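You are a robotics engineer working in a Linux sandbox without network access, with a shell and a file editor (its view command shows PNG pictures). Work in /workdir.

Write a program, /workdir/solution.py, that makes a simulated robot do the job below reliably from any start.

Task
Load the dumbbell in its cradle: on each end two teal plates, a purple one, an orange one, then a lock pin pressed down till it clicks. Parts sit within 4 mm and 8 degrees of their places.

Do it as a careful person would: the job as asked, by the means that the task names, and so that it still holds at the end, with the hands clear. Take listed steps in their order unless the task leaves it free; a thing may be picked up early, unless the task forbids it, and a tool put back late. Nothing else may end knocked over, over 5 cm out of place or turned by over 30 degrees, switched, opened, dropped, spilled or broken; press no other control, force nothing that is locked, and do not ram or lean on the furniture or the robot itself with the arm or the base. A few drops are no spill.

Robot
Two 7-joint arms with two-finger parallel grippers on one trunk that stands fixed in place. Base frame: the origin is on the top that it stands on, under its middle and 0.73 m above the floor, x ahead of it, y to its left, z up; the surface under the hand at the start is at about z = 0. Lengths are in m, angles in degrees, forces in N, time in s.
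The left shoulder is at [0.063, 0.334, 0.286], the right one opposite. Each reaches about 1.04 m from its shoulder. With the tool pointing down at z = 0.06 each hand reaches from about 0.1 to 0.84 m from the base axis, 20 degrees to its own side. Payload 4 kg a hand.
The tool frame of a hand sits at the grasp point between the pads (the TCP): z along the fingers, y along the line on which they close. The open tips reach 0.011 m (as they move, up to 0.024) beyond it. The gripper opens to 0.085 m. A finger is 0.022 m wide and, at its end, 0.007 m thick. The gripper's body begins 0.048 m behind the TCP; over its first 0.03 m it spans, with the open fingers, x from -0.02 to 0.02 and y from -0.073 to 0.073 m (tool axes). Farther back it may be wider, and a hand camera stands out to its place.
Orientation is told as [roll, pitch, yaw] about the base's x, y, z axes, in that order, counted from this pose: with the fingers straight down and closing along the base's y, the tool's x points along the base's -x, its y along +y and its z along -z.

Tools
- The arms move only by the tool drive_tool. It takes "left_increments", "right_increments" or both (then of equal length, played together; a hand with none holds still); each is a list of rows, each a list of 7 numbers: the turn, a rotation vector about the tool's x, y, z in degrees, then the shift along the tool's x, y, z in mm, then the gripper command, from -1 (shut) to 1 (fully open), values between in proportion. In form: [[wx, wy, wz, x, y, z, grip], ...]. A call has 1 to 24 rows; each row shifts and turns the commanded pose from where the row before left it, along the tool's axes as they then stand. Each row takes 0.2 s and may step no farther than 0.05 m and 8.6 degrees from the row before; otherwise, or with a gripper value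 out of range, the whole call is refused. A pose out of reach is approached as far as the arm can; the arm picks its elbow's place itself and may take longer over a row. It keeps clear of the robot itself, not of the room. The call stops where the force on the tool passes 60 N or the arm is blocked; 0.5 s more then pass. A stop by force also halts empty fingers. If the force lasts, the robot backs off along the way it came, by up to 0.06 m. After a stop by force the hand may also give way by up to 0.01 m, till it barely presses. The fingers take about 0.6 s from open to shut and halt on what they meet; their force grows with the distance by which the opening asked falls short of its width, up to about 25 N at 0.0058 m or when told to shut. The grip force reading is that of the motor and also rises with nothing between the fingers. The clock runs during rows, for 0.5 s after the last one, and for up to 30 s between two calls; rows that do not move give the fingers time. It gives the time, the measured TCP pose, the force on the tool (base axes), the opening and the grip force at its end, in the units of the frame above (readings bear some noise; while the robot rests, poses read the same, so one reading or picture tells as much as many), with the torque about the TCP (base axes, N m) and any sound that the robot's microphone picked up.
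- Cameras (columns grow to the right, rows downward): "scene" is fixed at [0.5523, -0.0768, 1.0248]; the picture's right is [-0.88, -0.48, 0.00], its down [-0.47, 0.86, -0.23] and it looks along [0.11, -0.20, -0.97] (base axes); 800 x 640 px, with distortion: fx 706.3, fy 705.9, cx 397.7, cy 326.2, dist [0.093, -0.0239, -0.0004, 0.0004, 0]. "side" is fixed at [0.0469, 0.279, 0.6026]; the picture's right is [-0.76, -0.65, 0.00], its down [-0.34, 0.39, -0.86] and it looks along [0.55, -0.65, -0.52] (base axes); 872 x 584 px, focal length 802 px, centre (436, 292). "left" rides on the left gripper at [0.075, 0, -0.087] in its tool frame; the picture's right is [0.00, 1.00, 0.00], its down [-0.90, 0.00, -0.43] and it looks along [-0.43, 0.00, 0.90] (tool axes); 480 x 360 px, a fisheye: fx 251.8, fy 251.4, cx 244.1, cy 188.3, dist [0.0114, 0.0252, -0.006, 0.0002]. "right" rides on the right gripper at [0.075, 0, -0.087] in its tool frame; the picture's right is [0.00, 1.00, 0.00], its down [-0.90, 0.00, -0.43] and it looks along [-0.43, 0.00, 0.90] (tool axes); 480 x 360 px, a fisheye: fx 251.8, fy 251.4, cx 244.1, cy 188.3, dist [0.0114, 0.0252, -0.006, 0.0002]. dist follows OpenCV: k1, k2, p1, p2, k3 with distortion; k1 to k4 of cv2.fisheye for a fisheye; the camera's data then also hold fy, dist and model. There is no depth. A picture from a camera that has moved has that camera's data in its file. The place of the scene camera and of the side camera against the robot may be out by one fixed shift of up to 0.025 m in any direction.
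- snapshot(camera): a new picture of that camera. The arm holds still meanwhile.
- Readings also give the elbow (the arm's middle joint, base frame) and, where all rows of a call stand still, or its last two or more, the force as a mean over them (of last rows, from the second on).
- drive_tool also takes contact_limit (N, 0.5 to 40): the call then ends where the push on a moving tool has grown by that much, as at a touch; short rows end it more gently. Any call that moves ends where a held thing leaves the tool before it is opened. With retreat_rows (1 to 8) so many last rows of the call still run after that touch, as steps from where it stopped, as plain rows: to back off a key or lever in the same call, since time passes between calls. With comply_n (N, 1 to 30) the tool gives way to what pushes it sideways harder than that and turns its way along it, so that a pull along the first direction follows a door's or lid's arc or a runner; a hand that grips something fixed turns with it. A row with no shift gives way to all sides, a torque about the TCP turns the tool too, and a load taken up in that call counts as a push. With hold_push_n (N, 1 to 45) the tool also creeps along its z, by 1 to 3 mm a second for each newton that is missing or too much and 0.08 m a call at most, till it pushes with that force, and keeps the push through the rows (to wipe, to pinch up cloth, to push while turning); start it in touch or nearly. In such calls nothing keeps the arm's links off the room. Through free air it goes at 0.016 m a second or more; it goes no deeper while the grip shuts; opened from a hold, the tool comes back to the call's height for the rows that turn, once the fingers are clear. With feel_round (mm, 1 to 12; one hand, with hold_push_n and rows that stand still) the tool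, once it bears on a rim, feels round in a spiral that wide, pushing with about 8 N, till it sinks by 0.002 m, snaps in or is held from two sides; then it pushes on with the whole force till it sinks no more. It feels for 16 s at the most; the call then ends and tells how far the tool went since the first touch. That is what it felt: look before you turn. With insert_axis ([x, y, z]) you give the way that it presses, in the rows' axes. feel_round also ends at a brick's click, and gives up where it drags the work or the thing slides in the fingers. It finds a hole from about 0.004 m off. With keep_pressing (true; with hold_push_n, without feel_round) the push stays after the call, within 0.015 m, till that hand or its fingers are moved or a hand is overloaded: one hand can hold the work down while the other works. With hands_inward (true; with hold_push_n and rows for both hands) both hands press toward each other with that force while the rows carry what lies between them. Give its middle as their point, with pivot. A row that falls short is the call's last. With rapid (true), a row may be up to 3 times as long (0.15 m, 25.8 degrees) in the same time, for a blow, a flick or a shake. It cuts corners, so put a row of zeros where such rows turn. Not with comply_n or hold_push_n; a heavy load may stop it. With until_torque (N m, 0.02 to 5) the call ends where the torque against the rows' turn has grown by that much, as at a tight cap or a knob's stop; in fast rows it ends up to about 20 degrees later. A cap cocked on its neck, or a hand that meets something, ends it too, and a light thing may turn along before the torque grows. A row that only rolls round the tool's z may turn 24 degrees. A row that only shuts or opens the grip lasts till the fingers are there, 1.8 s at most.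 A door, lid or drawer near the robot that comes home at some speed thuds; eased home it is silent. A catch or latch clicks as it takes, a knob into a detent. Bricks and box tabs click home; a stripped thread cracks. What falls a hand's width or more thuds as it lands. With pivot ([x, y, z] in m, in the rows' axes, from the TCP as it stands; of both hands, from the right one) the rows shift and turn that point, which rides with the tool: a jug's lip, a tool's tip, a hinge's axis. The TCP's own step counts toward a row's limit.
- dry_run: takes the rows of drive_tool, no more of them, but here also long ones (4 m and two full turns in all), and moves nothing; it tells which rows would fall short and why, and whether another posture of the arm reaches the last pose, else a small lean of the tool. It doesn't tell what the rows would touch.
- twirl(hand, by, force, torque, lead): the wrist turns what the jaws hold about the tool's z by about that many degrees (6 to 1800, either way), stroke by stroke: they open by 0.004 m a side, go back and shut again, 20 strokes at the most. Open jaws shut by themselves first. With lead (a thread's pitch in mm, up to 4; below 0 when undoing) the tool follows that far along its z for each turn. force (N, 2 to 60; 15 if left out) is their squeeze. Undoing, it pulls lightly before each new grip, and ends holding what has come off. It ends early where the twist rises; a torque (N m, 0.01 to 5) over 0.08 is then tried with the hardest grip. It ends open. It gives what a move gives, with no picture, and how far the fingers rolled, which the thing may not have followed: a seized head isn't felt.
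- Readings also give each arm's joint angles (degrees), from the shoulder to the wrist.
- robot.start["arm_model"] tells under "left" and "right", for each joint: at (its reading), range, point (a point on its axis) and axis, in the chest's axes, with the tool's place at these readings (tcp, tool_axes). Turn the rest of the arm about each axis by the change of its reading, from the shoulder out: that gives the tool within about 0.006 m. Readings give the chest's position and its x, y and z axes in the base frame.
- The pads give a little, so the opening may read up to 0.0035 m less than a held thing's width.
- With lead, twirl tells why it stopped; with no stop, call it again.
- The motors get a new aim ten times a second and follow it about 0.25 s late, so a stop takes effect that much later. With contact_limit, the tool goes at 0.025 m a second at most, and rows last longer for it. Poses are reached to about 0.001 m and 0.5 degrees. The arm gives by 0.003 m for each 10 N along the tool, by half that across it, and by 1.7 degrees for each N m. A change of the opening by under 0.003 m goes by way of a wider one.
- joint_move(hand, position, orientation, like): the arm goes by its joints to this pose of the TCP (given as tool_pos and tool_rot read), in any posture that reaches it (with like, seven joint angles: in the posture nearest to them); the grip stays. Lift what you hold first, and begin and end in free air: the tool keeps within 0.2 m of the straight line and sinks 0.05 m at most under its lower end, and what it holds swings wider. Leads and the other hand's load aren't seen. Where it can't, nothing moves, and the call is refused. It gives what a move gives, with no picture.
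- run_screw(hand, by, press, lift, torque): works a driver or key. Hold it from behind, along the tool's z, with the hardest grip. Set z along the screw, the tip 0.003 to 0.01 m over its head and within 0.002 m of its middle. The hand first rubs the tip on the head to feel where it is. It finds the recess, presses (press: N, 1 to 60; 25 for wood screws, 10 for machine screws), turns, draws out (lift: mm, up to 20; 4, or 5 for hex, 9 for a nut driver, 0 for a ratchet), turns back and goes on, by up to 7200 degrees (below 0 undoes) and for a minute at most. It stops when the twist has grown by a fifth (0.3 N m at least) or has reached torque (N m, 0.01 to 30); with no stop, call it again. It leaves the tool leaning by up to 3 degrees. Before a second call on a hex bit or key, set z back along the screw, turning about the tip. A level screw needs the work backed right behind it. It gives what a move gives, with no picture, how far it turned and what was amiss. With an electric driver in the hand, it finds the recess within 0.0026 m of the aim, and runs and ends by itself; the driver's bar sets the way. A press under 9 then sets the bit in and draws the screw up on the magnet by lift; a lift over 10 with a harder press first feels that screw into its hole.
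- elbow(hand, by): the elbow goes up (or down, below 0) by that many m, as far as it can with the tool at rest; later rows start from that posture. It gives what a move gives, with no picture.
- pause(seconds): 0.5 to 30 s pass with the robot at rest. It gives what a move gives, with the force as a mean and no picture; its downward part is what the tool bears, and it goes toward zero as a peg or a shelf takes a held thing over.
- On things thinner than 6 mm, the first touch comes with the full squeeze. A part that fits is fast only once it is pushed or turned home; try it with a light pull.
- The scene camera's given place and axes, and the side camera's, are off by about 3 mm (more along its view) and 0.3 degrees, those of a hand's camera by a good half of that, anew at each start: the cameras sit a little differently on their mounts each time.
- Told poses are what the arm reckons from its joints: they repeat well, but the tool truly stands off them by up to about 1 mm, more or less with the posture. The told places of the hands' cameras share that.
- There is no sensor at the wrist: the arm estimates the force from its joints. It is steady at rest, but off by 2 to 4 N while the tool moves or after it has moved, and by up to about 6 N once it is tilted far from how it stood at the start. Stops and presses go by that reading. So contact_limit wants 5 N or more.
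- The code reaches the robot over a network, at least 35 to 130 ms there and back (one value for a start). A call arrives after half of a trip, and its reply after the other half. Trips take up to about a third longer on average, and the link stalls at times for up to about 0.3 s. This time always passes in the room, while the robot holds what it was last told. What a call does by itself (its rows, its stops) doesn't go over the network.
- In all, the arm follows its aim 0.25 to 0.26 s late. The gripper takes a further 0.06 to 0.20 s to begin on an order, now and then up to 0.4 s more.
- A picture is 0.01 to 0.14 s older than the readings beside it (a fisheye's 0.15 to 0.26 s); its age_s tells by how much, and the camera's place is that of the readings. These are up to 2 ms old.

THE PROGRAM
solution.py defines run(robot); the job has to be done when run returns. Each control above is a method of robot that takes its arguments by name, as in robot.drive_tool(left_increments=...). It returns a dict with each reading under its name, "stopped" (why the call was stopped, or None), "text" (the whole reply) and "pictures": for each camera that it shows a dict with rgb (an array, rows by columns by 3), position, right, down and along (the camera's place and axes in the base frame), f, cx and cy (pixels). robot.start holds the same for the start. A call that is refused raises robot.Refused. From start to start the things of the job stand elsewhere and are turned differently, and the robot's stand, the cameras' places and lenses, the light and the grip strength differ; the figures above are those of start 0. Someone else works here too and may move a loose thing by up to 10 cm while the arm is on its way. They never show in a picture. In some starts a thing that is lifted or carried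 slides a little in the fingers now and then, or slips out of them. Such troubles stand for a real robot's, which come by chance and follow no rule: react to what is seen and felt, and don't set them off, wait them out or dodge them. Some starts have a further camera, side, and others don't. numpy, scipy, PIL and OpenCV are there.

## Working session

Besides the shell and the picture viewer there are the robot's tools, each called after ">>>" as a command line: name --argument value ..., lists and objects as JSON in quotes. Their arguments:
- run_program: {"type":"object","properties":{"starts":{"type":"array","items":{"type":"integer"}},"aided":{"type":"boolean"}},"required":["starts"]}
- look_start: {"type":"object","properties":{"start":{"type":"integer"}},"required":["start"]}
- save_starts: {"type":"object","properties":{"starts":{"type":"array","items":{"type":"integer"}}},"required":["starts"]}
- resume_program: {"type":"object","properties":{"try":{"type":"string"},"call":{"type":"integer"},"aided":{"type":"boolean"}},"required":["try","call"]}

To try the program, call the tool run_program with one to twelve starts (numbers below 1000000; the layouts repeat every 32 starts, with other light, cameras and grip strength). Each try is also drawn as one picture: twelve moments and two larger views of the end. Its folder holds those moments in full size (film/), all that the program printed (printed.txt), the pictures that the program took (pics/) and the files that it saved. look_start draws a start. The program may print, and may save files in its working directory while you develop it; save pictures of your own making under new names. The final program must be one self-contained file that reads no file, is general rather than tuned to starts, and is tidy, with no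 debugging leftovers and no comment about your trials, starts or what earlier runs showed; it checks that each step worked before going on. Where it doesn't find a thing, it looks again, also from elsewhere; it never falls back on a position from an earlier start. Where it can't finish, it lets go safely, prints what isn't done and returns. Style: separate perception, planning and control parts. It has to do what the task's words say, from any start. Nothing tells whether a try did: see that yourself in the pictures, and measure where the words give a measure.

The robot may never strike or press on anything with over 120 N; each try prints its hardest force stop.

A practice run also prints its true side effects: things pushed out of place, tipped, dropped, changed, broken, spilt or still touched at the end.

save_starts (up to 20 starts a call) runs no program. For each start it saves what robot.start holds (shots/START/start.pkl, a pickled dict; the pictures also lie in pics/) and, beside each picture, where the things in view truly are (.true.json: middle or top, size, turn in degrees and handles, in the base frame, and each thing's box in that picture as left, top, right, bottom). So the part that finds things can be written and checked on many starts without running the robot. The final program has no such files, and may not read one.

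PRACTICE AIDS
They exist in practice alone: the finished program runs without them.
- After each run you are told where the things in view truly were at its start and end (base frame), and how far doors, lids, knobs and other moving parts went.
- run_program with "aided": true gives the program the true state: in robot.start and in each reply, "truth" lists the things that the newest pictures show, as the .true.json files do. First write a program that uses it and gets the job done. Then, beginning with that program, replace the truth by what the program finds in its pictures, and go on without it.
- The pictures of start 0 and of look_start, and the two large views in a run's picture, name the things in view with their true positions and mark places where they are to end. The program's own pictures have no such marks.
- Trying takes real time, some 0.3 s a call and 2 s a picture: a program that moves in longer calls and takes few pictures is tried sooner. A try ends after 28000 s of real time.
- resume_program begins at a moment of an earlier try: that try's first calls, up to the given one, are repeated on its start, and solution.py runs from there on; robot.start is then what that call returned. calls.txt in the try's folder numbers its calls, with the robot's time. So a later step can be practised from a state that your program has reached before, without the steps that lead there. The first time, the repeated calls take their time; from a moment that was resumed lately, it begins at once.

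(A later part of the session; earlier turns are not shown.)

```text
truly, at the start (base frame, m): dumbbell bar middle [0.419, -0.344, 0.02], turned -150.0 degrees; large weight plate middle [0.271, -0.214, 0.054], turned -90.0 degrees; large weight plate middle [0.361, -0.214, 0.054], turned -90.0 degrees; medium weight plate middle [0.316, -0.214, 0.044], turned -90.0 degrees; small weight plate middle [0.226, -0.213, 0.037], turned -90.0 degrees; large weight plate middle [0.678, -0.219, 0.054], turned -97.0 degrees; large weight plate middle [0.812, -0.234, 0.054], turned -97.0 degrees; medium weight plate middle [0.723, -0.224, 0.044], turned -97.0 degrees; small weight plate middle [0.767, -0.229, 0.037], turned -97.0 degrees; lock pin middle [0.475, -0.203, 0.021], turned -91.0 degrees; lock pin middle [0.707, -0.359, 0.021], turned 116.0 degrees; dumbbell leaflet middle [0.442, -0.63, 0.133], turned 168.0 degrees; bar rest middle [0.599, -0.325, 0.019], turned -177.0 degrees; plate rack middle [0.316, -0.214, 0.019], turned 180.0 degrees
truly, at the end (base frame, m): dumbbell bar middle [0.419, -0.344, 0.02], turned -150.0 degrees; large weight plate middle [0.271, -0.214, 0.054], turned -90.0 degrees; large weight plate middle [0.361, -0.214, 0.054], turned -90.0 degrees; medium weight plate middle [0.316, -0.214, 0.044], turned -90.0 degrees; small weight plate middle [0.226, -0.213, 0.037], turned -90.0 degrees; large weight plate middle [0.678, -0.219, 0.054], turned -97.0 degrees; large weight plate middle [0.812, -0.234, 0.054], turned -97.0 degrees; medium weight plate middle [0.723, -0.224, 0.044], turned -97.0 degrees; small weight plate middle [0.767, -0.229, 0.037], turned -97.0 degrees; lock pin middle [0.475, -0.203, 0.021], turned -91.0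 degrees; lock pin middle [0.707, -0.359, 0.021], turned 116.0 degrees; plate rack middle [0.316, -0.214, 0.019], turned 180.0 degrees; bar rest middle [0.599, -0.325, 0.019], turned -177.0 degrees; dumbbell leaflet middle [0.442, -0.63, 0.133], turned 168.0 degrees; plate rack middle [0.723, -0.224, 0.019], turned 173.0 degrees
  [1] drive 9  t 4.3 [350.1, 349.4, 380.1] [-0.1, -0.1, -0.1] F [0.3, 1.6, -2.0] T [-0.21, -0.05, 0.06] gap 85.3 0.0 q [-75, 31, -112, 95, 29, 97, 144]
  [2] drive 13  t 7.5 [230.3, -360.0, 329.9] [0.0, 0.1, 90.1] F [0.8, 0.4, -0.9] T [0.0, 0.08, 0.04] gap 85.3 0.1 q [116, 26, 155, 118, -11, 86, -47]
  [3] shot 0 scene
[ 0.52758571 -0.42054634  0.        ]
  [4] drive 8  t 10.3 [407.8, -335.4, 243.1] [0.1, 0.0, 89.9] F [-2.3, 0.0, -1.7] T [-0.08, -0.4, -0.08] gap 85.3 0.1 q [127, -15, 120, 110, 15, 63, -103]
  [5] shot 1 right
  [6] drive 8  t 12.6 [627.7, -335.4, 243.1] [0.1, -0.1, 89.9] F [-1.4, 1.0, 0.5] T [-0.09, -0.4, -0.02] gap 85.3 0.1 q [155, -45, 131, 65, 32, 83, -109]
  [7] shot 2 right
  [8] drive 15  t 16.2 [512.8, -340.5, 183.1] [0.0, 0.2, 179.9] F [-0.4, -1.5, 0.2] T [0.29, -0.12, 0.2] gap 85.3 0.0 q [135, -46, 107, 98, 46, 72, -39]
  [9] shot 3 right
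  [10] drive 15  t 19.9 [667.0, -305.2, 243.2] [-0.1, 0.1, -89.9] F [-0.5, -0.2, 0.0] T [-0.08, -0.13, -0.06] gap 85.3 0.1 q [157, -62, 97, 53, 63, 101, 60]
  [11] shot 4 right
  [12] drive 9  t 22.4 [407.6, -305.6, 242.5] [-0.2, 0.1, -90.0] F [-0.7, 1.1, 0.0] T [-0.06, -0.09, 0.07] gap 85.3 0.1 q [126, -48, 77, 110, 47, 86, 31]
  [13] shot 5 right
dict_keys(['stopped', 'text', 'right hand would fall short', 'truth', 'pictures']) right hand would fall short: row 1, 2 (row 1: joint 1 at its end (1 is at the shoulder); short by 0.085 m and 0.0 degrees; no clear posture reaches the last pose from here; it does with the tool turned by [21.0, -21.0, 0.0] degrees about the base axes)
real time 41 s, cpu 1 s

start 16: the program ran to its end; ended at 23 s after 14 calls; force stops 0; side effects: none; picture: runs/008_start16/film.png
truly, at the start (base frame, m): dumbbell bar middle [0.622, -0.333, 0.02], turned -178.0 degrees; large weight plate middle [0.288, -0.239, 0.054], turned -73.0 degrees; large weight plate middle [0.374, -0.212, 0.054], turned -73.0 degrees; medium weight plate middle [0.331, -0.225, 0.044], turned -73.0 degrees; small weight plate middle [0.245, -0.252, 0.037], turned -73.0 degrees; large weight plate middle [0.695, -0.225, 0.054], turned -90.0 degrees; large weight plate middle [0.83, -0.225, 0.054], turned -90.0 degrees; medium weight plate middle [0.74, -0.225, 0.044], turned -90.0 degrees; small weight plate middle [0.785, -0.225, 0.037], turned -90.0 degrees; lock pin middle [0.469, -0.217, 0.009], turned -174.0 degrees; lock pin middle [0.711, -0.155, 0.021], turned 157.0 degrees; dumbbell leaflet middle [0.446, -0.621, 0.133], turned -178.0 degrees; bar rest middle [0.533, -0.284, 0.019], turned 180.0 degrees; plate rack middle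 [0.331, -0.225, 0.019], turned -163.0 degrees; plate rack middle [0.74, -0.225, 0.019], turned 180.0 degrees
truly, at the end (base frame, m): dumbbell bar middle [0.622, -0.333, 0.02], turned -178.0 degrees; large weight plate middle [0.288, -0.239, 0.054], turned -73.0 degrees; large weight plate middle [0.374, -0.212, 0.054], turned -73.0 degrees; medium weight plate middle [0.331, -0.225, 0.044], turned -73.0 degrees; small weight plate middle [0.245, -0.252, 0.037], turned -73.0 degrees; large weight plate middle [0.695, -0.225, 0.054], turned -90.0 degrees; large weight plate middle [0.83, -0.225, 0.054], turned -90.0 degrees; medium weight plate middle [0.74, -0.225, 0.044], turned -90.0 degrees; small weight plate middle [0.785, -0.225, 0.037], turned -90.0 degrees; lock pin middle [0.469, -0.217, 0.009], turned -174.0 degrees; lock pin middle [0.711, -0.155, 0.021], turned 157.0 degrees; plate rack middle [0.331, -0.225, 0.019], turned -163.0 degrees; bar rest middle [0.533, -0.284, 0.019], turned 180.0 degrees; dumbbell leaflet middle [0.446, -0.621, 0.133], turned -178.0 degrees; plate rack middle [0.74, -0.225, 0.019], turned 180.0 degrees
  [1] drive 8  t 5.7 [350.3, 350.2, 380.8] [0.1, 0.0, 0.0] F [2.0, 1.1, 1.5] T [-0.15, 0.28, 0.07] gap 85.1 0.1 q [-96, 10, -103, 94, 10, 88, 173]
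  [2] drive 13  t 8.9 [230.0, -360.4, 329.6] [-0.3, 0.1, 90.0] F [0.6, -0.3, 0.0] T [0.09, 0.13, 0.09] gap 85.1 0.0 q [43, -26, 29, 118, 13, 85, -107]
  [3] shot 0 scene
[ 0.53690924 -0.39651917  0.        ]
  [4] drive 8  t 11.4 [417.6, -311.4, 242.6] [-0.1, 0.0, 89.9] F [0.4, -2.2, 0.3] T [0.23, 0.06, 0.06] gap 85.1 0.1 q [41, 13, 47, 108, -11, 63, -80]
  [5] shot 1 right
  [6] drive 8  t 13.6 [637.2, -310.9, 242.3] [-0.1, 0.0, 89.8] F [1.3, -0.6, 0.9] T [0.17, 0.19, -0.01] gap 85.1 0.0 q [20, 43, 41, 62, -27, 83, -75]
  [7] shot 2 right
  [8] drive 15  t 17.2 [522.1, -316.3, 182.6] [0.0, -0.1, -180.0] F [0.6, -1.5, 0.6] T [0.25, 0.18, -0.06] gap 85.1 0.0 q [15, 28, 20, 95, -11, 59, 9]
  [9] shot 3 right
  [10] drive 15  t 20.8 [676.9, -281.7, 242.8] [0.0, 0.0, -90.0] F [1.0, -1.1, 0.6] T [0.17, 0.02, -0.03] gap 85.1 0.1 q [4, 47, -2, 48, 2, 86, 85]
  [11] shot 4 right
  [12] drive 9  t 23.3 [416.8, -281.3, 242.9] [0.0, 0.0, -90.0] F [1.1, -0.5, 1.9] T [0.25, 0.11, 0.16] gap 85.1 0.0 q [4, 11, -4, 106, 1, 62, 82]
  [13] shot 5 right
dict_keys(['stopped', 'text', 'right hand would fall short', 'truth', 'pictures']) right hand would fall short: row 1, 2 (row 1: joint 4 at its end (1 is at the shoulder); short by 0.063 m and 0.0 degrees; no clear posture reaches the last pose from here; it does with the tool turned by [21.0, -21.0, 0.0] degrees about the base axes)
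real time 48 s, cpu 1 s

start 17: the program ran to its end; ended at 22 s after 14 calls; force stops 0; side effects: none; picture: runs/008_start17/film.png
truly, at the start (base frame, m): dumbbell bar middle [0.545, -0.269, 0.025], turned -95.0 degrees; large weight plate middle [0.301, -0.233, 0.054], turned -94.0 degrees; large weight plate middle [0.391, -0.24, 0.054], turned -94.0 degrees; medium weight plate middle [0.346, -0.236, 0.044], turned -94.0 degrees; small weight plate middle [0.257, -0.229, 0.037], turned -94.0 degrees; large weight plate middle [0.707, -0.241, 0.054], turned -72.0 degrees; large weight plate middle [0.835, -0.199, 0.054], turned -72.0 degrees; medium weight plate middle [0.75, -0.227, 0.044], turned -72.0 degrees; small weight plate middle [0.792, -0.213, 0.037], turned -72.0 degrees; lock pin middle [0.392, -0.341, 0.021], turned -137.0 degrees; lock pin middle [0.621, -0.391, 0.021], turned -129.0 degrees; dumbbell leaflet middle [0.531, -0.644, 0.133], turned 179.0 degrees; bar rest middle [0.538, -0.305, 0.019], turned -179.0 degrees; plate rack middle [0.346, -0.236, 0.019], turned 176.0 degrees
truly, at the end (base frame, m): dumbbell bar middle [0.545, -0.269, 0.025], turned -95.0 degrees; large weight plate middle [0.301, -0.233, 0.054], turned -94.0 degrees; large weight plate middle [0.391, -0.24, 0.054], turned -94.0 degrees; medium weight plate middle [0.346, -0.236, 0.044], turned -94.0 degrees; small weight plate middle [0.257, -0.229, 0.037], turned -94.0 degrees; large weight plate middle [0.707, -0.241, 0.054], turned -72.0 degrees; large weight plate middle [0.835, -0.199, 0.054], turned -72.0 degrees; medium weight plate middle [0.75, -0.227, 0.044], turned -72.0 degrees; small weight plate middle [0.792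, -0.213, 0.037], turned -72.0 degrees; lock pin middle [0.392, -0.341, 0.021], turned -137.0 degrees; lock pin middle [0.621, -0.391, 0.021], turned -129.0 degrees; plate rack middle [0.346, -0.236, 0.019], turned 176.0 degrees; bar rest middle [0.538, -0.305, 0.019], turned -179.0 degrees; dumbbell leaflet middle [0.531, -0.644, 0.133], turned 179.0 degrees; plate rack middle [0.75, -0.227, 0.019], turned -162.0 degrees
  [1] drive 9  t 4.7 [350.0, 350.0, 379.8] [0.0, 0.0, 0.1] F [0.8, -0.3, 1.0] T [0.11, 0.06, -0.11] gap 85.3 0.0 q [57, -8, 53, 98, 6, 87, 176]
  [2] drive 13  t 8.0 [230.0, -360.1, 329.7] [-0.3, 0.0, 89.9] F [0.1, -1.6, -0.2] T [0.31, -0.21, 0.05] gap 85.3 0.0 q [43, -26, 30, 118, 13, 85, -107]
  [3] shot 0 scene
[ 0.52030217 -0.4299803   0.        ]
  [4] drive 7  t 10.2 [400.5, -344.8, 242.6] [0.2, 0.0, 89.8] F [-0.3, 0.3, 1.7] T [0.13, -0.09, -0.06] gap 85.3 0.0 q [42, 11, 53, 111, -10, 63, -75]
  [5] shot 1 right
  [6] drive 8  t 12.4 [621.0, -344.8, 242.9] [0.1, 0.0, 89.8] F [-1.7, -0.4, 0.7] T [0.17, -0.43, -0.19] gap 85.3 0.1 q [20, 41, 44, 66, -27, 82, -70]
  [7] shot 2 right
  [8] drive 15  t 16.1 [505.5, -350.4, 183.2] [0.1, -0.1, 179.9] F [-1.1, -2.6, 2.0] T [0.49, -0.17, 0.05] gap 85.3 0.1 q [14, 27, 24, 98, -12, 58, 14]
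  [9] shot 3 right
  [10] drive 15  t 19.7 [660.1, -315.1, 243.1] [0.1, 0.1, -90.0] F [-1.5, -0.7, 0.9] T [0.03, -0.35, -0.12] gap 85.3 0.1 q [2, 43, 1, 54, 0, 83, 89]
  [11] shot 4 right
  [12] drive 9  t 22.1 [400.6, -314.7, 242.4] [0.1, 0.1, -90.0] F [0.9, 1.7, 2.3] T [-0.2, 0.19, -0.03] gap 85.3 0.1 q [2, 9, 0, 110, 0, 61, 88]
  [13] shot 5 right
dict_keys(['stopped', 'text', 'right hand would fall short', 'truth', 'pictures']) right hand would fall short: row 1, 2 (row 1: joint 4 at its end (1 is at the shoulder); short by 0.06 m and 0.0 degrees; no clear posture reaches the last pose from here; it does with the tool turned by [21.0, -21.0, 0.0] degrees about the base axes)
real time 44 s, cpu 1 s

start 18: the program ran to its end; ended at 22 s after 14 calls; force stops 0; side effects: none; picture: runs/008_start18/film.png
truly, at the start (base frame, m): dumbbell bar middle [0.531, -0.395, 0.029], turned -83.0 degrees; large weight plate middle [0.28, -0.277, 0.054], turned -75.0 degrees; large weight plate middle [0.367, -0.253, 0.054], turned -75.0 degrees; medium weight plate middle [0.323, -0.265, 0.044], turned -75.0 degrees; small weight plate middle [0.236, -0.289, 0.037], turned -75.0 degrees; large weight plate middle [0.682, -0.227, 0.054], turned -92.0 degrees; large weight plate middle [0.817, -0.232, 0.054], turned -92.0 degrees; medium weight plate middle [0.727, -0.228, 0.044], turned -92.0 degrees; small weight plate middle [0.772, -0.23, 0.037], turned -92.0 degrees; lock pin middle [0.458, -0.272, 0.021], turned -136.0 degrees; lock pin middle [0.71, -0.361, 0.021], turned 82.0 degrees; dumbbell leaflet middle [0.432, -0.688, 0.133], turned 180.0 degrees; bar rest middle [0.54, -0.305, 0.019], turned 180.0 degrees; plate rack middle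 [0.727, -0.228, 0.019], turned 178.0 degrees; plate rack middle [0.323, -0.265, 0.019], turned -165.0 degrees
truly, at the end (base frame, m): dumbbell bar middle [0.531, -0.395, 0.029], turned -83.0 degrees; large weight plate middle [0.28, -0.277, 0.054], turned -75.0 degrees; large weight plate middle [0.367, -0.253, 0.054], turned -75.0 degrees; medium weight plate middle [0.323, -0.265, 0.044], turned -75.0 degrees; small weight plate middle [0.236, -0.289, 0.037], turned -75.0 degrees; large weight plate middle [0.682, -0.227, 0.054], turned -92.0 degrees; large weight plate middle [0.817, -0.232, 0.054], turned -92.0 degrees; medium weight plate middle [0.727, -0.228, 0.044], turned -92.0 degrees; small weight plate middle [0.772, -0.23, 0.037], turned -92.0 degrees; lock pin middle [0.458, -0.272, 0.021], turned -136.0 degrees; lock pin middle [0.71, -0.361, 0.021], turned 82.0 degrees; bar rest middle [0.54, -0.305, 0.019], turned 180.0 degrees; plate rack middle [0.323, -0.265, 0.019], turned -165.0 degrees; plate rack middle [0.727, -0.228, 0.019], turned 178.0 degrees; dumbbell leaflet middle [0.432, -0.688, 0.133], turned 180.0 degrees
  [1] drive 10  t 4.7 [350.3, 349.0, 379.8] [-0.1, 0.0, 0.1] F [2.0, -0.2, -1.2] T [-0.08, 0.14, -0.16] gap 85.3 0.0 q [59, -8, 55, 98, 7, 87, 175]
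  [2] drive 13  t 7.8 [230.2, -359.9, 330.0] [-0.2, 0.0, 90.3] F [0.5, 0.4, -1.2] T [0.02, -0.01, -0.08] gap 85.3 0.1 q [16, -21, 16, 118, 6, 82, -92]
  [3] shot 0 scene
[ 0.55418698 -0.40172044  0.        ]
  [4] drive 8  t 10.3 [434.2, -316.3, 242.2] [-0.1, -0.1, 90.2] F [-1.6, 0.1, 0.8] T [-0.09, -0.31, -0.05] gap 85.3 0.1 q [16, 13, 18, 105, -4, 63, -87]
  [5] shot 1 right
  [6] drive 8  t 12.5 [653.6, -316.8, 242.6] [-0.1, -0.1, 90.2] F [-0.4, 1.0, 0.5] T [-0.1, -0.19, -0.16] gap 85.3 0.0 q [10, 43, 19, 57, -13, 82, -83]
  [7] shot 2 right
  [8] drive 15  t 16.1 [538.6, -322.0, 183.1] [-0.2, 0.0, -179.9] F [0.9, 0.2, 0.1] T [-0.07, 0.03, -0.08] gap 85.3 0.0 q [-1, 30, -2, 91, 1, 60, -2]
  [9] shot 3 right
  [10] drive 15  t 19.8 [693.6, -286.3, 242.0] [0.0, 0.0, -90.1] F [1.2, 0.7, -0.9] T [-0.08, 0.1, -0.02] gap 85.3 0.0 q [-3, 51, -21, 41, 16, 90, 79]
  [11] shot 4 right
  [12] drive 9  t 22.2 [433.8, -287.0, 242.9] [0.0, 0.0, -90.2] F [0.2, 1.1, 2.9] T [-0.13, -0.01, -0.22] gap 85.3 0.2 q [-15, 15, -27, 103, 8, 63, 75]
  [13] shot 5 right
dict_keys(['stopped', 'text', 'right hand would fall short', 'truth', 'pictures']) right hand would fall short: row 1, 2 (row 1: joint 4 at its end (1 is at the shoulder); short by 0.061 m and 0.0 degrees; no clear posture reaches the last pose from here; it does with the tool turned by [21.0, -21.0, 0.0] degrees about the base axes)
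real time 46 s, cpu 1 s

start 23: the program ran to its end; ended at 22 s after 14 calls; force stops 0; side effects: none; picture: runs/008_start23/film.png
truly, at the start (base frame, m): dumbbell bar middle [0.546, -0.372, 0.032], turned 174.0 degrees; large weight plate middle [0.304, -0.283, 0.054], turned -84.0 degrees; large weight plate middle [0.394, -0.273, 0.054], turned -84.0 degrees; medium weight plate middle [0.349, -0.278, 0.044], turned -84.0 degrees; small weight plate middle [0.259, -0.288, 0.037], turned -84.0 degrees; large weight plate middle [0.68, -0.263, 0.054], turned -97.0 degrees; large weight plate middle [0.814, -0.28, 0.054], turned -97.0 degrees; medium weight plate middle [0.724, -0.269, 0.044], turned -97.0 degrees; small weight plate middle [0.769, -0.274, 0.037], turned -97.0 degrees; lock pin middle [0.432, -0.294, 0.019], turned -108.0 degrees; lock pin middle [0.71, -0.393, 0.021], turned 28.0 degrees; dumbbell leaflet middle [0.454, -0.629, 0.133], turned 173.0 degrees; bar rest middle [0.546, -0.372, 0.019], turned 174.0 degrees; plate rack middle [0.349, -0.278, 0.019], turned -174.0 degrees
truly, at the end (base frame, m): dumbbell bar middle [0.546, -0.372, 0.032], turned 174.0 degrees; large weight plate middle [0.304, -0.283, 0.054], turned -84.0 degrees; large weight plate middle [0.394, -0.273, 0.054], turned -84.0 degrees; medium weight plate middle [0.349, -0.278, 0.044], turned -84.0 degrees; small weight plate middle [0.259, -0.288, 0.037], turned -84.0 degrees; large weight plate middle [0.68, -0.263, 0.054], turned -97.0 degrees; large weight plate middle [0.814, -0.28, 0.054], turned -97.0 degrees; medium weight plate middle [0.724, -0.269, 0.044], turned -97.0 degrees; small weight plate middle [0.769, -0.274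, 0.037], turned -97.0 degrees; lock pin middle [0.432, -0.294, 0.019], turned -108.0 degrees; lock pin middle [0.71, -0.393, 0.021], turned 28.0 degrees; plate rack middle [0.349, -0.278, 0.019], turned -174.0 degrees; bar rest middle [0.546, -0.372, 0.019], turned 174.0 degrees; dumbbell leaflet middle [0.454, -0.629, 0.133], turned 173.0 degrees; plate rack middle [0.724, -0.269, 0.019], turned 173.0 degrees
  [1] drive 9  t 3.8 [349.7, 350.5, 380.0] [0.0, 0.0, 0.0] F [-0.2, 0.7, 0.2] T [-0.07, -0.12, 0.05] gap 85.2 0.1 q [58, -8, 54, 98, 7, 87, 175]
  [2] drive 13  t 7.1 [229.9, -360.0, 330.1] [0.0, 0.1, 90.0] F [1.5, -1.1, -1.2] T [0.18, 0.14, 0.01] gap 85.2 0.1 q [28, -23, 22, 118, 9, 83, -98]
  [3] shot 0 scene
[ 0.54617425 -0.45405702  0.        ]
  [4] drive 8  t 9.7 [426.3, -368.7, 243.2] [0.0, 0.0, 90.0] F [-0.4, 0.1, 0.6] T [-0.07, -0.14, 0.01] gap 85.2 0.0 q [24, 13, 38, 106, -9, 63, -73]
  [5] shot 1 right
  [6] drive 8  t 12.0 [645.8, -368.7, 242.6] [0.0, 0.0, 90.0] F [-0.2, 0.6, -1.4] T [-0.07, -0.09, -0.06] gap 85.2 0.0 q [11, 43, 33, 59, -22, 83, -73]
  [7] shot 2 right
  [8] drive 15  t 15.8 [531.7, -374.2, 183.2] [0.0, -0.1, 179.8] F [2.2, -0.2, 0.1] T [0.09, 0.39, -0.06] gap 85.2 0.1 q [2, 29, 12, 92, -7, 60, 11]
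  [9] shot 3 right
  [10] drive 15  t 19.6 [685.6, -339.6, 242.8] [0.0, 0.0, -90.2] F [2.4, 0.2, 0.8] T [-0.14, 0.33, -0.12] gap 85.2 0.1 q [-4, 48, -9, 45, 7, 87, 88]
  [11] shot 4 right
  [12] drive 9  t 22.2 [426.1, -339.2, 243.0] [0.1, 0.0, -90.2] F [2.2, 0.8, -1.5] T [-0.1, 0.21, -0.15] gap 85.2 0.1 q [-12, 12, -13, 105, 3, 62, 88]
  [13] shot 5 right
dict_keys(['stopped', 'text', 'right hand would fall short', 'truth', 'pictures']) right hand would fall short: row 1, 2 (row 1: joint 4 at its end (1 is at the shoulder); short by 0.063 m and 0.0 degrees; no clear posture reaches the last pose from here; it does with the tool turned by [21.0, -21.0, 0.0] degrees about the base axes)
real time 40 s, cpu 1 s

start 31: the program crashed; ended at 12 s after 6 calls; force stops 0; side effects: none; picture: runs/008_start31/film.png
truly, at the start (base frame, m): dumbbell bar middle [0.64, -0.405, 0.032], turned 180.0 degrees; large weight plate middle [0.381, -0.332, 0.054], turned -92.0 degrees; large weight plate middle [0.471, -0.336, 0.054], turned -92.0 degrees; medium weight plate middle [0.426, -0.334, 0.044], turned -92.0 degrees; small weight plate middle [0.336, -0.331, 0.037], turned -92.0 degrees; large weight plate middle [0.699, -0.288, 0.054], turned -89.0 degrees; large weight plate middle [0.834, -0.287, 0.054], turned -89.0 degrees; medium weight plate middle [0.744, -0.288, 0.044], turned -89.0 degrees; small weight plate middle [0.789, -0.288, 0.037], turned -89.0 degrees; lock pin middle [0.523, -0.271, 0.021], turned 92.0 degrees; lock pin middle [0.748, -0.45, 0.009], turned -144.0 degrees; dumbbell leaflet middle [0.574, -0.745, 0.133], turned -162.0 degrees; plate rack middle [0.426, -0.334, 0.019], turned 178.0 degrees; bar rest middle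 [0.64, -0.405, 0.019], turned 180.0 degrees
truly, at the end (base frame, m): dumbbell bar middle [0.64, -0.405, 0.032], turned 180.0 degrees; large weight plate middle [0.381, -0.332, 0.054], turned -92.0 degrees; large weight plate middle [0.471, -0.336, 0.054], turned -92.0 degrees; medium weight plate middle [0.426, -0.334, 0.044], turned -92.0 degrees; small weight plate middle [0.336, -0.331, 0.037], turned -92.0 degrees; large weight plate middle [0.699, -0.288, 0.054], turned -89.0 degrees; large weight plate middle [0.834, -0.287, 0.054], turned -89.0 degrees; medium weight plate middle [0.744, -0.288, 0.044], turned -89.0 degrees; small weight plate middle [0.789, -0.288, 0.037], turned -89.0 degrees; lock pin middle [0.523, -0.271, 0.021], turned 92.0 degrees; lock pin middle [0.748, -0.45, 0.009], turned -144.0 degrees; bar rest middle [0.64, -0.405, 0.019], turned 180.0 degrees; plate rack middle [0.744, -0.288, 0.019], turned -179.0 degrees; bulging disc middle [1.005, -0.458, 0.005], turned 180.0 degrees; small disc middle [1.005, -0.385, 0.004], turned 180.0 degrees; top knob middle [1.005, -0.525, 0.008], turned 180.0 degrees
  [1] drive 9  t 3.2 [350.0, 350.0, 380.5] [-0.1, 0.0, 0.0] F [-1.5, 0.0, -0.8] T [0.05, -0.27, 0.02] gap 85.2 0.0 q [59, -9, 55, 98, 7, 88, 175]
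  [2] drive 13  t 6.4 [229.9, -359.9, 329.9] [-0.1, 0.2, 90.2] F [0.7, 0.1, -0.1] T [0.12, 0.19, 0.03] gap 85.2 0.1 q [14, -21, 15, 118, 5, 82, -91]
  [3] shot 0 scene
[ 0.65107482 -0.52795086  0.        ]
  [4] drive 10  t 9.3 [531.2, -443.4, 243.3] [0.0, 0.1, 90.0] F [1.0, -0.5, -0.8] T [0.09, 0.25, 0.02] gap 85.2 0.0 q [4, 28, 28, 84, -13, 71, -65]
  [5] shot 1 right
  [6] drive 8  t 11.7 [736.1, -443.2, 242.8] [-0.1, 0.1, 89.8] F [1.1, -0.7, 0.2] T [0.17, 0.15, 0.0] gap 85.2 0.0 q [-9, 67, 24, 3, -23, 110, -80]
real time 21 s, cpu 1 s
Traceback (most recent call last):
  File "solution.py", line 974, in run
    try: _run(_Spy(robot))
         ~~~~^^^^^^^^^^^^^
  File "solution.py", line 943, in run
    at(c[0]+.10,c[1]+.01,.33,90)
    ~~^^^^^^^^^^^^^^^^^^^^^^^^^^
  File "solution.py", line 941, in at
    a.move(p,step=.048,rest=3);a.look()
    ~~~~~~^^^^^^^^^^^^^^^^^^^^
  File "solution.py", line 921, in move
    raise Trouble(f"the {self.hand} arm fell short by {off / MM:.0f} mm")
<run_path>.Trouble: the right arm fell short by 15 mm
```

```bash
cd /workdir; ls runs; cat runs/008_start31/printed.txt | cut -c1-420; tail -qn1 runs/008*/printed.txt
```

```text
003_start0
004_start0
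005_start0
005_start7
006_start22
007_start22
008_start0
008_start14
008_start16
008_start17
008_start18
008_start2
008_start23
008_start3
008_start31
008_start5
008_start8
008_start9
  [1] drive 9  t 3.2 [350.0, 350.0, 380.5] [-0.1, 0.0, 0.0] F [-1.5, 0.0, -0.8] T [0.05, -0.27, 0.02] gap 85.2 0.0 q [59, -9, 55, 98, 7, 88, 175]
  [2] drive 13  t 6.4 [229.9, -359.9, 329.9] [-0.1, 0.2, 90.2] F [0.7, 0.1, -0.1] T [0.12, 0.19, 0.03] gap 85.2 0.1 q [14, -21, 15, 118, 5, 82, -91]
  [3] shot 0 scene
[ 0.65107482 -0.52795086  0.        ]
  [4] drive 10  t 9.3 [531.2, -443.4, 243.3] [0.0, 0.1, 90.0] F [1.0, -0.5, -0.8] T [0.09, 0.25, 0.02] gap 85.2 0.0 q [4, 28, 28, 84, -13, 71, -65]
  [5] shot 1 right
  [6] drive 8  t 11.7 [736.1, -443.2, 242.8] [-0.1, 0.1, 89.8] F [1.1, -0.7, 0.2] T [0.17, 0.15, 0.0] gap 85.2 0.0 q [-9, 67, 24, 3, -23, 110, -80]
real time 21 s, cpu 1 s
Traceback (most recent call last):
  File "solution.py", line 974, in run
    try: _run(_Spy(robot))
         ~~~~^^^^^^^^^^^^^
  File "solution.py", line 943, in run
    at(c[0]+.10,c[1]+.01,.33,90)
    ~~^^^^^^^^^^^^^^^^^^^^^^^^^^
  File "solution.py", line 941, in at
    a.move(p,step=.048,rest=3);a.look()
    ~~~~~~^^^^^^^^^^^^^^^^^^^^
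  File "solution.py", line 921, in move
    raise Trouble(f"the {self.hand} arm fell short by {off / MM:.0f} mm")
<run_path>.Trouble: the right arm fell short by 15 mm
real time 39 s, cpu 1 s
real time 41 s, cpu 1 s
real time 48 s, cpu 1 s
real time 44 s, cpu 1 s
real time 46 s, cpu 1 s
real time 43 s, cpu 1 s
real time 40 s, cpu 1 s
real time 39 s, cpu 1 s
<run_path>.Trouble: the right arm fell short by 15 mm
real time 43 s, cpu 1 s
<run_path>.Trouble: the right arm fell short by 37 mm
real time 46 s, cpu 1 s
```

```bash
cd /workdir; ls -la . src dev; nproc; free -g
```

```text
.:
total 88
drwxr-xr-x  9 agent agent  4096 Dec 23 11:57 .
drwxr-xr-x 22 root  root   4096 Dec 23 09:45 ..
drwxr-xr-x  2 agent agent  4096 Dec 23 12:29 dev
drwxr-xr-x  2 agent agent  4096 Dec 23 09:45 pics
drwxr-xr-x 20 agent agent  4096 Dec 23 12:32 runs
drwxr-xr-x 34 agent agent  4096 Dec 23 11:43 shots
-rw-r--r--  1 agent agent 45138 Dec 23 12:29 solution.py
drwxr-xr-x  2 agent agent  4096 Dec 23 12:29 src
drwxr-xr-x  3 agent agent  4096 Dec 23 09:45 start0
drwxr-xr-x  2 agent agent  4096 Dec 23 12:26 v

dev:
total 60
drwxr-xr-x 2 agent agent 4096 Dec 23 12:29 .
drwxr-xr-x 9 agent agent 4096 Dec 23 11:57 ..
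-rw-r--r-- 1 agent agent  364 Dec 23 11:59 build.py
-rw-r--r-- 1 agent agent 1268 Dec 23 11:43 cam.py
-rw-r--r-- 1 agent agent 3196 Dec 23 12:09 e1.py
-rw-r--r-- 1 agent agent 2416 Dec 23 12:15 e2.py
-rw-r--r-- 1 agent agent  952 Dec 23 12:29 e3.py
-rw-r--r-- 1 agent agent 1552 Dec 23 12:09 e_lib.py
-rw-r--r-- 1 agent agent 1031 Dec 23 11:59 e_views.py
-rw-r--r-- 1 agent agent 1670 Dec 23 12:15 hooks.py
-rw-r--r-- 1 agent agent 2106 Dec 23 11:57 lib.py
-rw-r--r-- 1 agent agent  760 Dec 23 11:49 mont.py
-rw-r--r-- 1 agent agent 1655 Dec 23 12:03 t_cal.py
-rw-r--r-- 1 agent agent  777 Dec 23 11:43 tools_a.py
-rw-r--r-- 1 agent agent 2358 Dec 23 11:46 x_base.py

src:
total 68
drwxr-xr-x 2 agent agent  4096 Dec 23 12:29 .
drwxr-xr-x 9 agent agent  4096 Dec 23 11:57 ..
-rw-r--r-- 1 agent agent   276 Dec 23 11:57 00_head.py
-rw-r--r-- 1 agent agent  9070 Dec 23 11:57 10_geometry.py
-rw-r--r-- 1 agent agent  5655 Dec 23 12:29 20_shapes.py
-rw-r--r-- 1 agent agent 13172 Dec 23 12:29 30_pictures.py
-rw-r--r-- 1 agent agent  8655 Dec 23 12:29 40_search.py
-rw-r--r-- 1 agent agent  2769 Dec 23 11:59 50_reach.py
-rw-r--r-- 1 agent agent  2906 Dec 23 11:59 60_arm.py
2
               total        used        free      shared  buff/cache   available
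Mem:               3           0           3           0           0           3
Swap:              0           0           0
```

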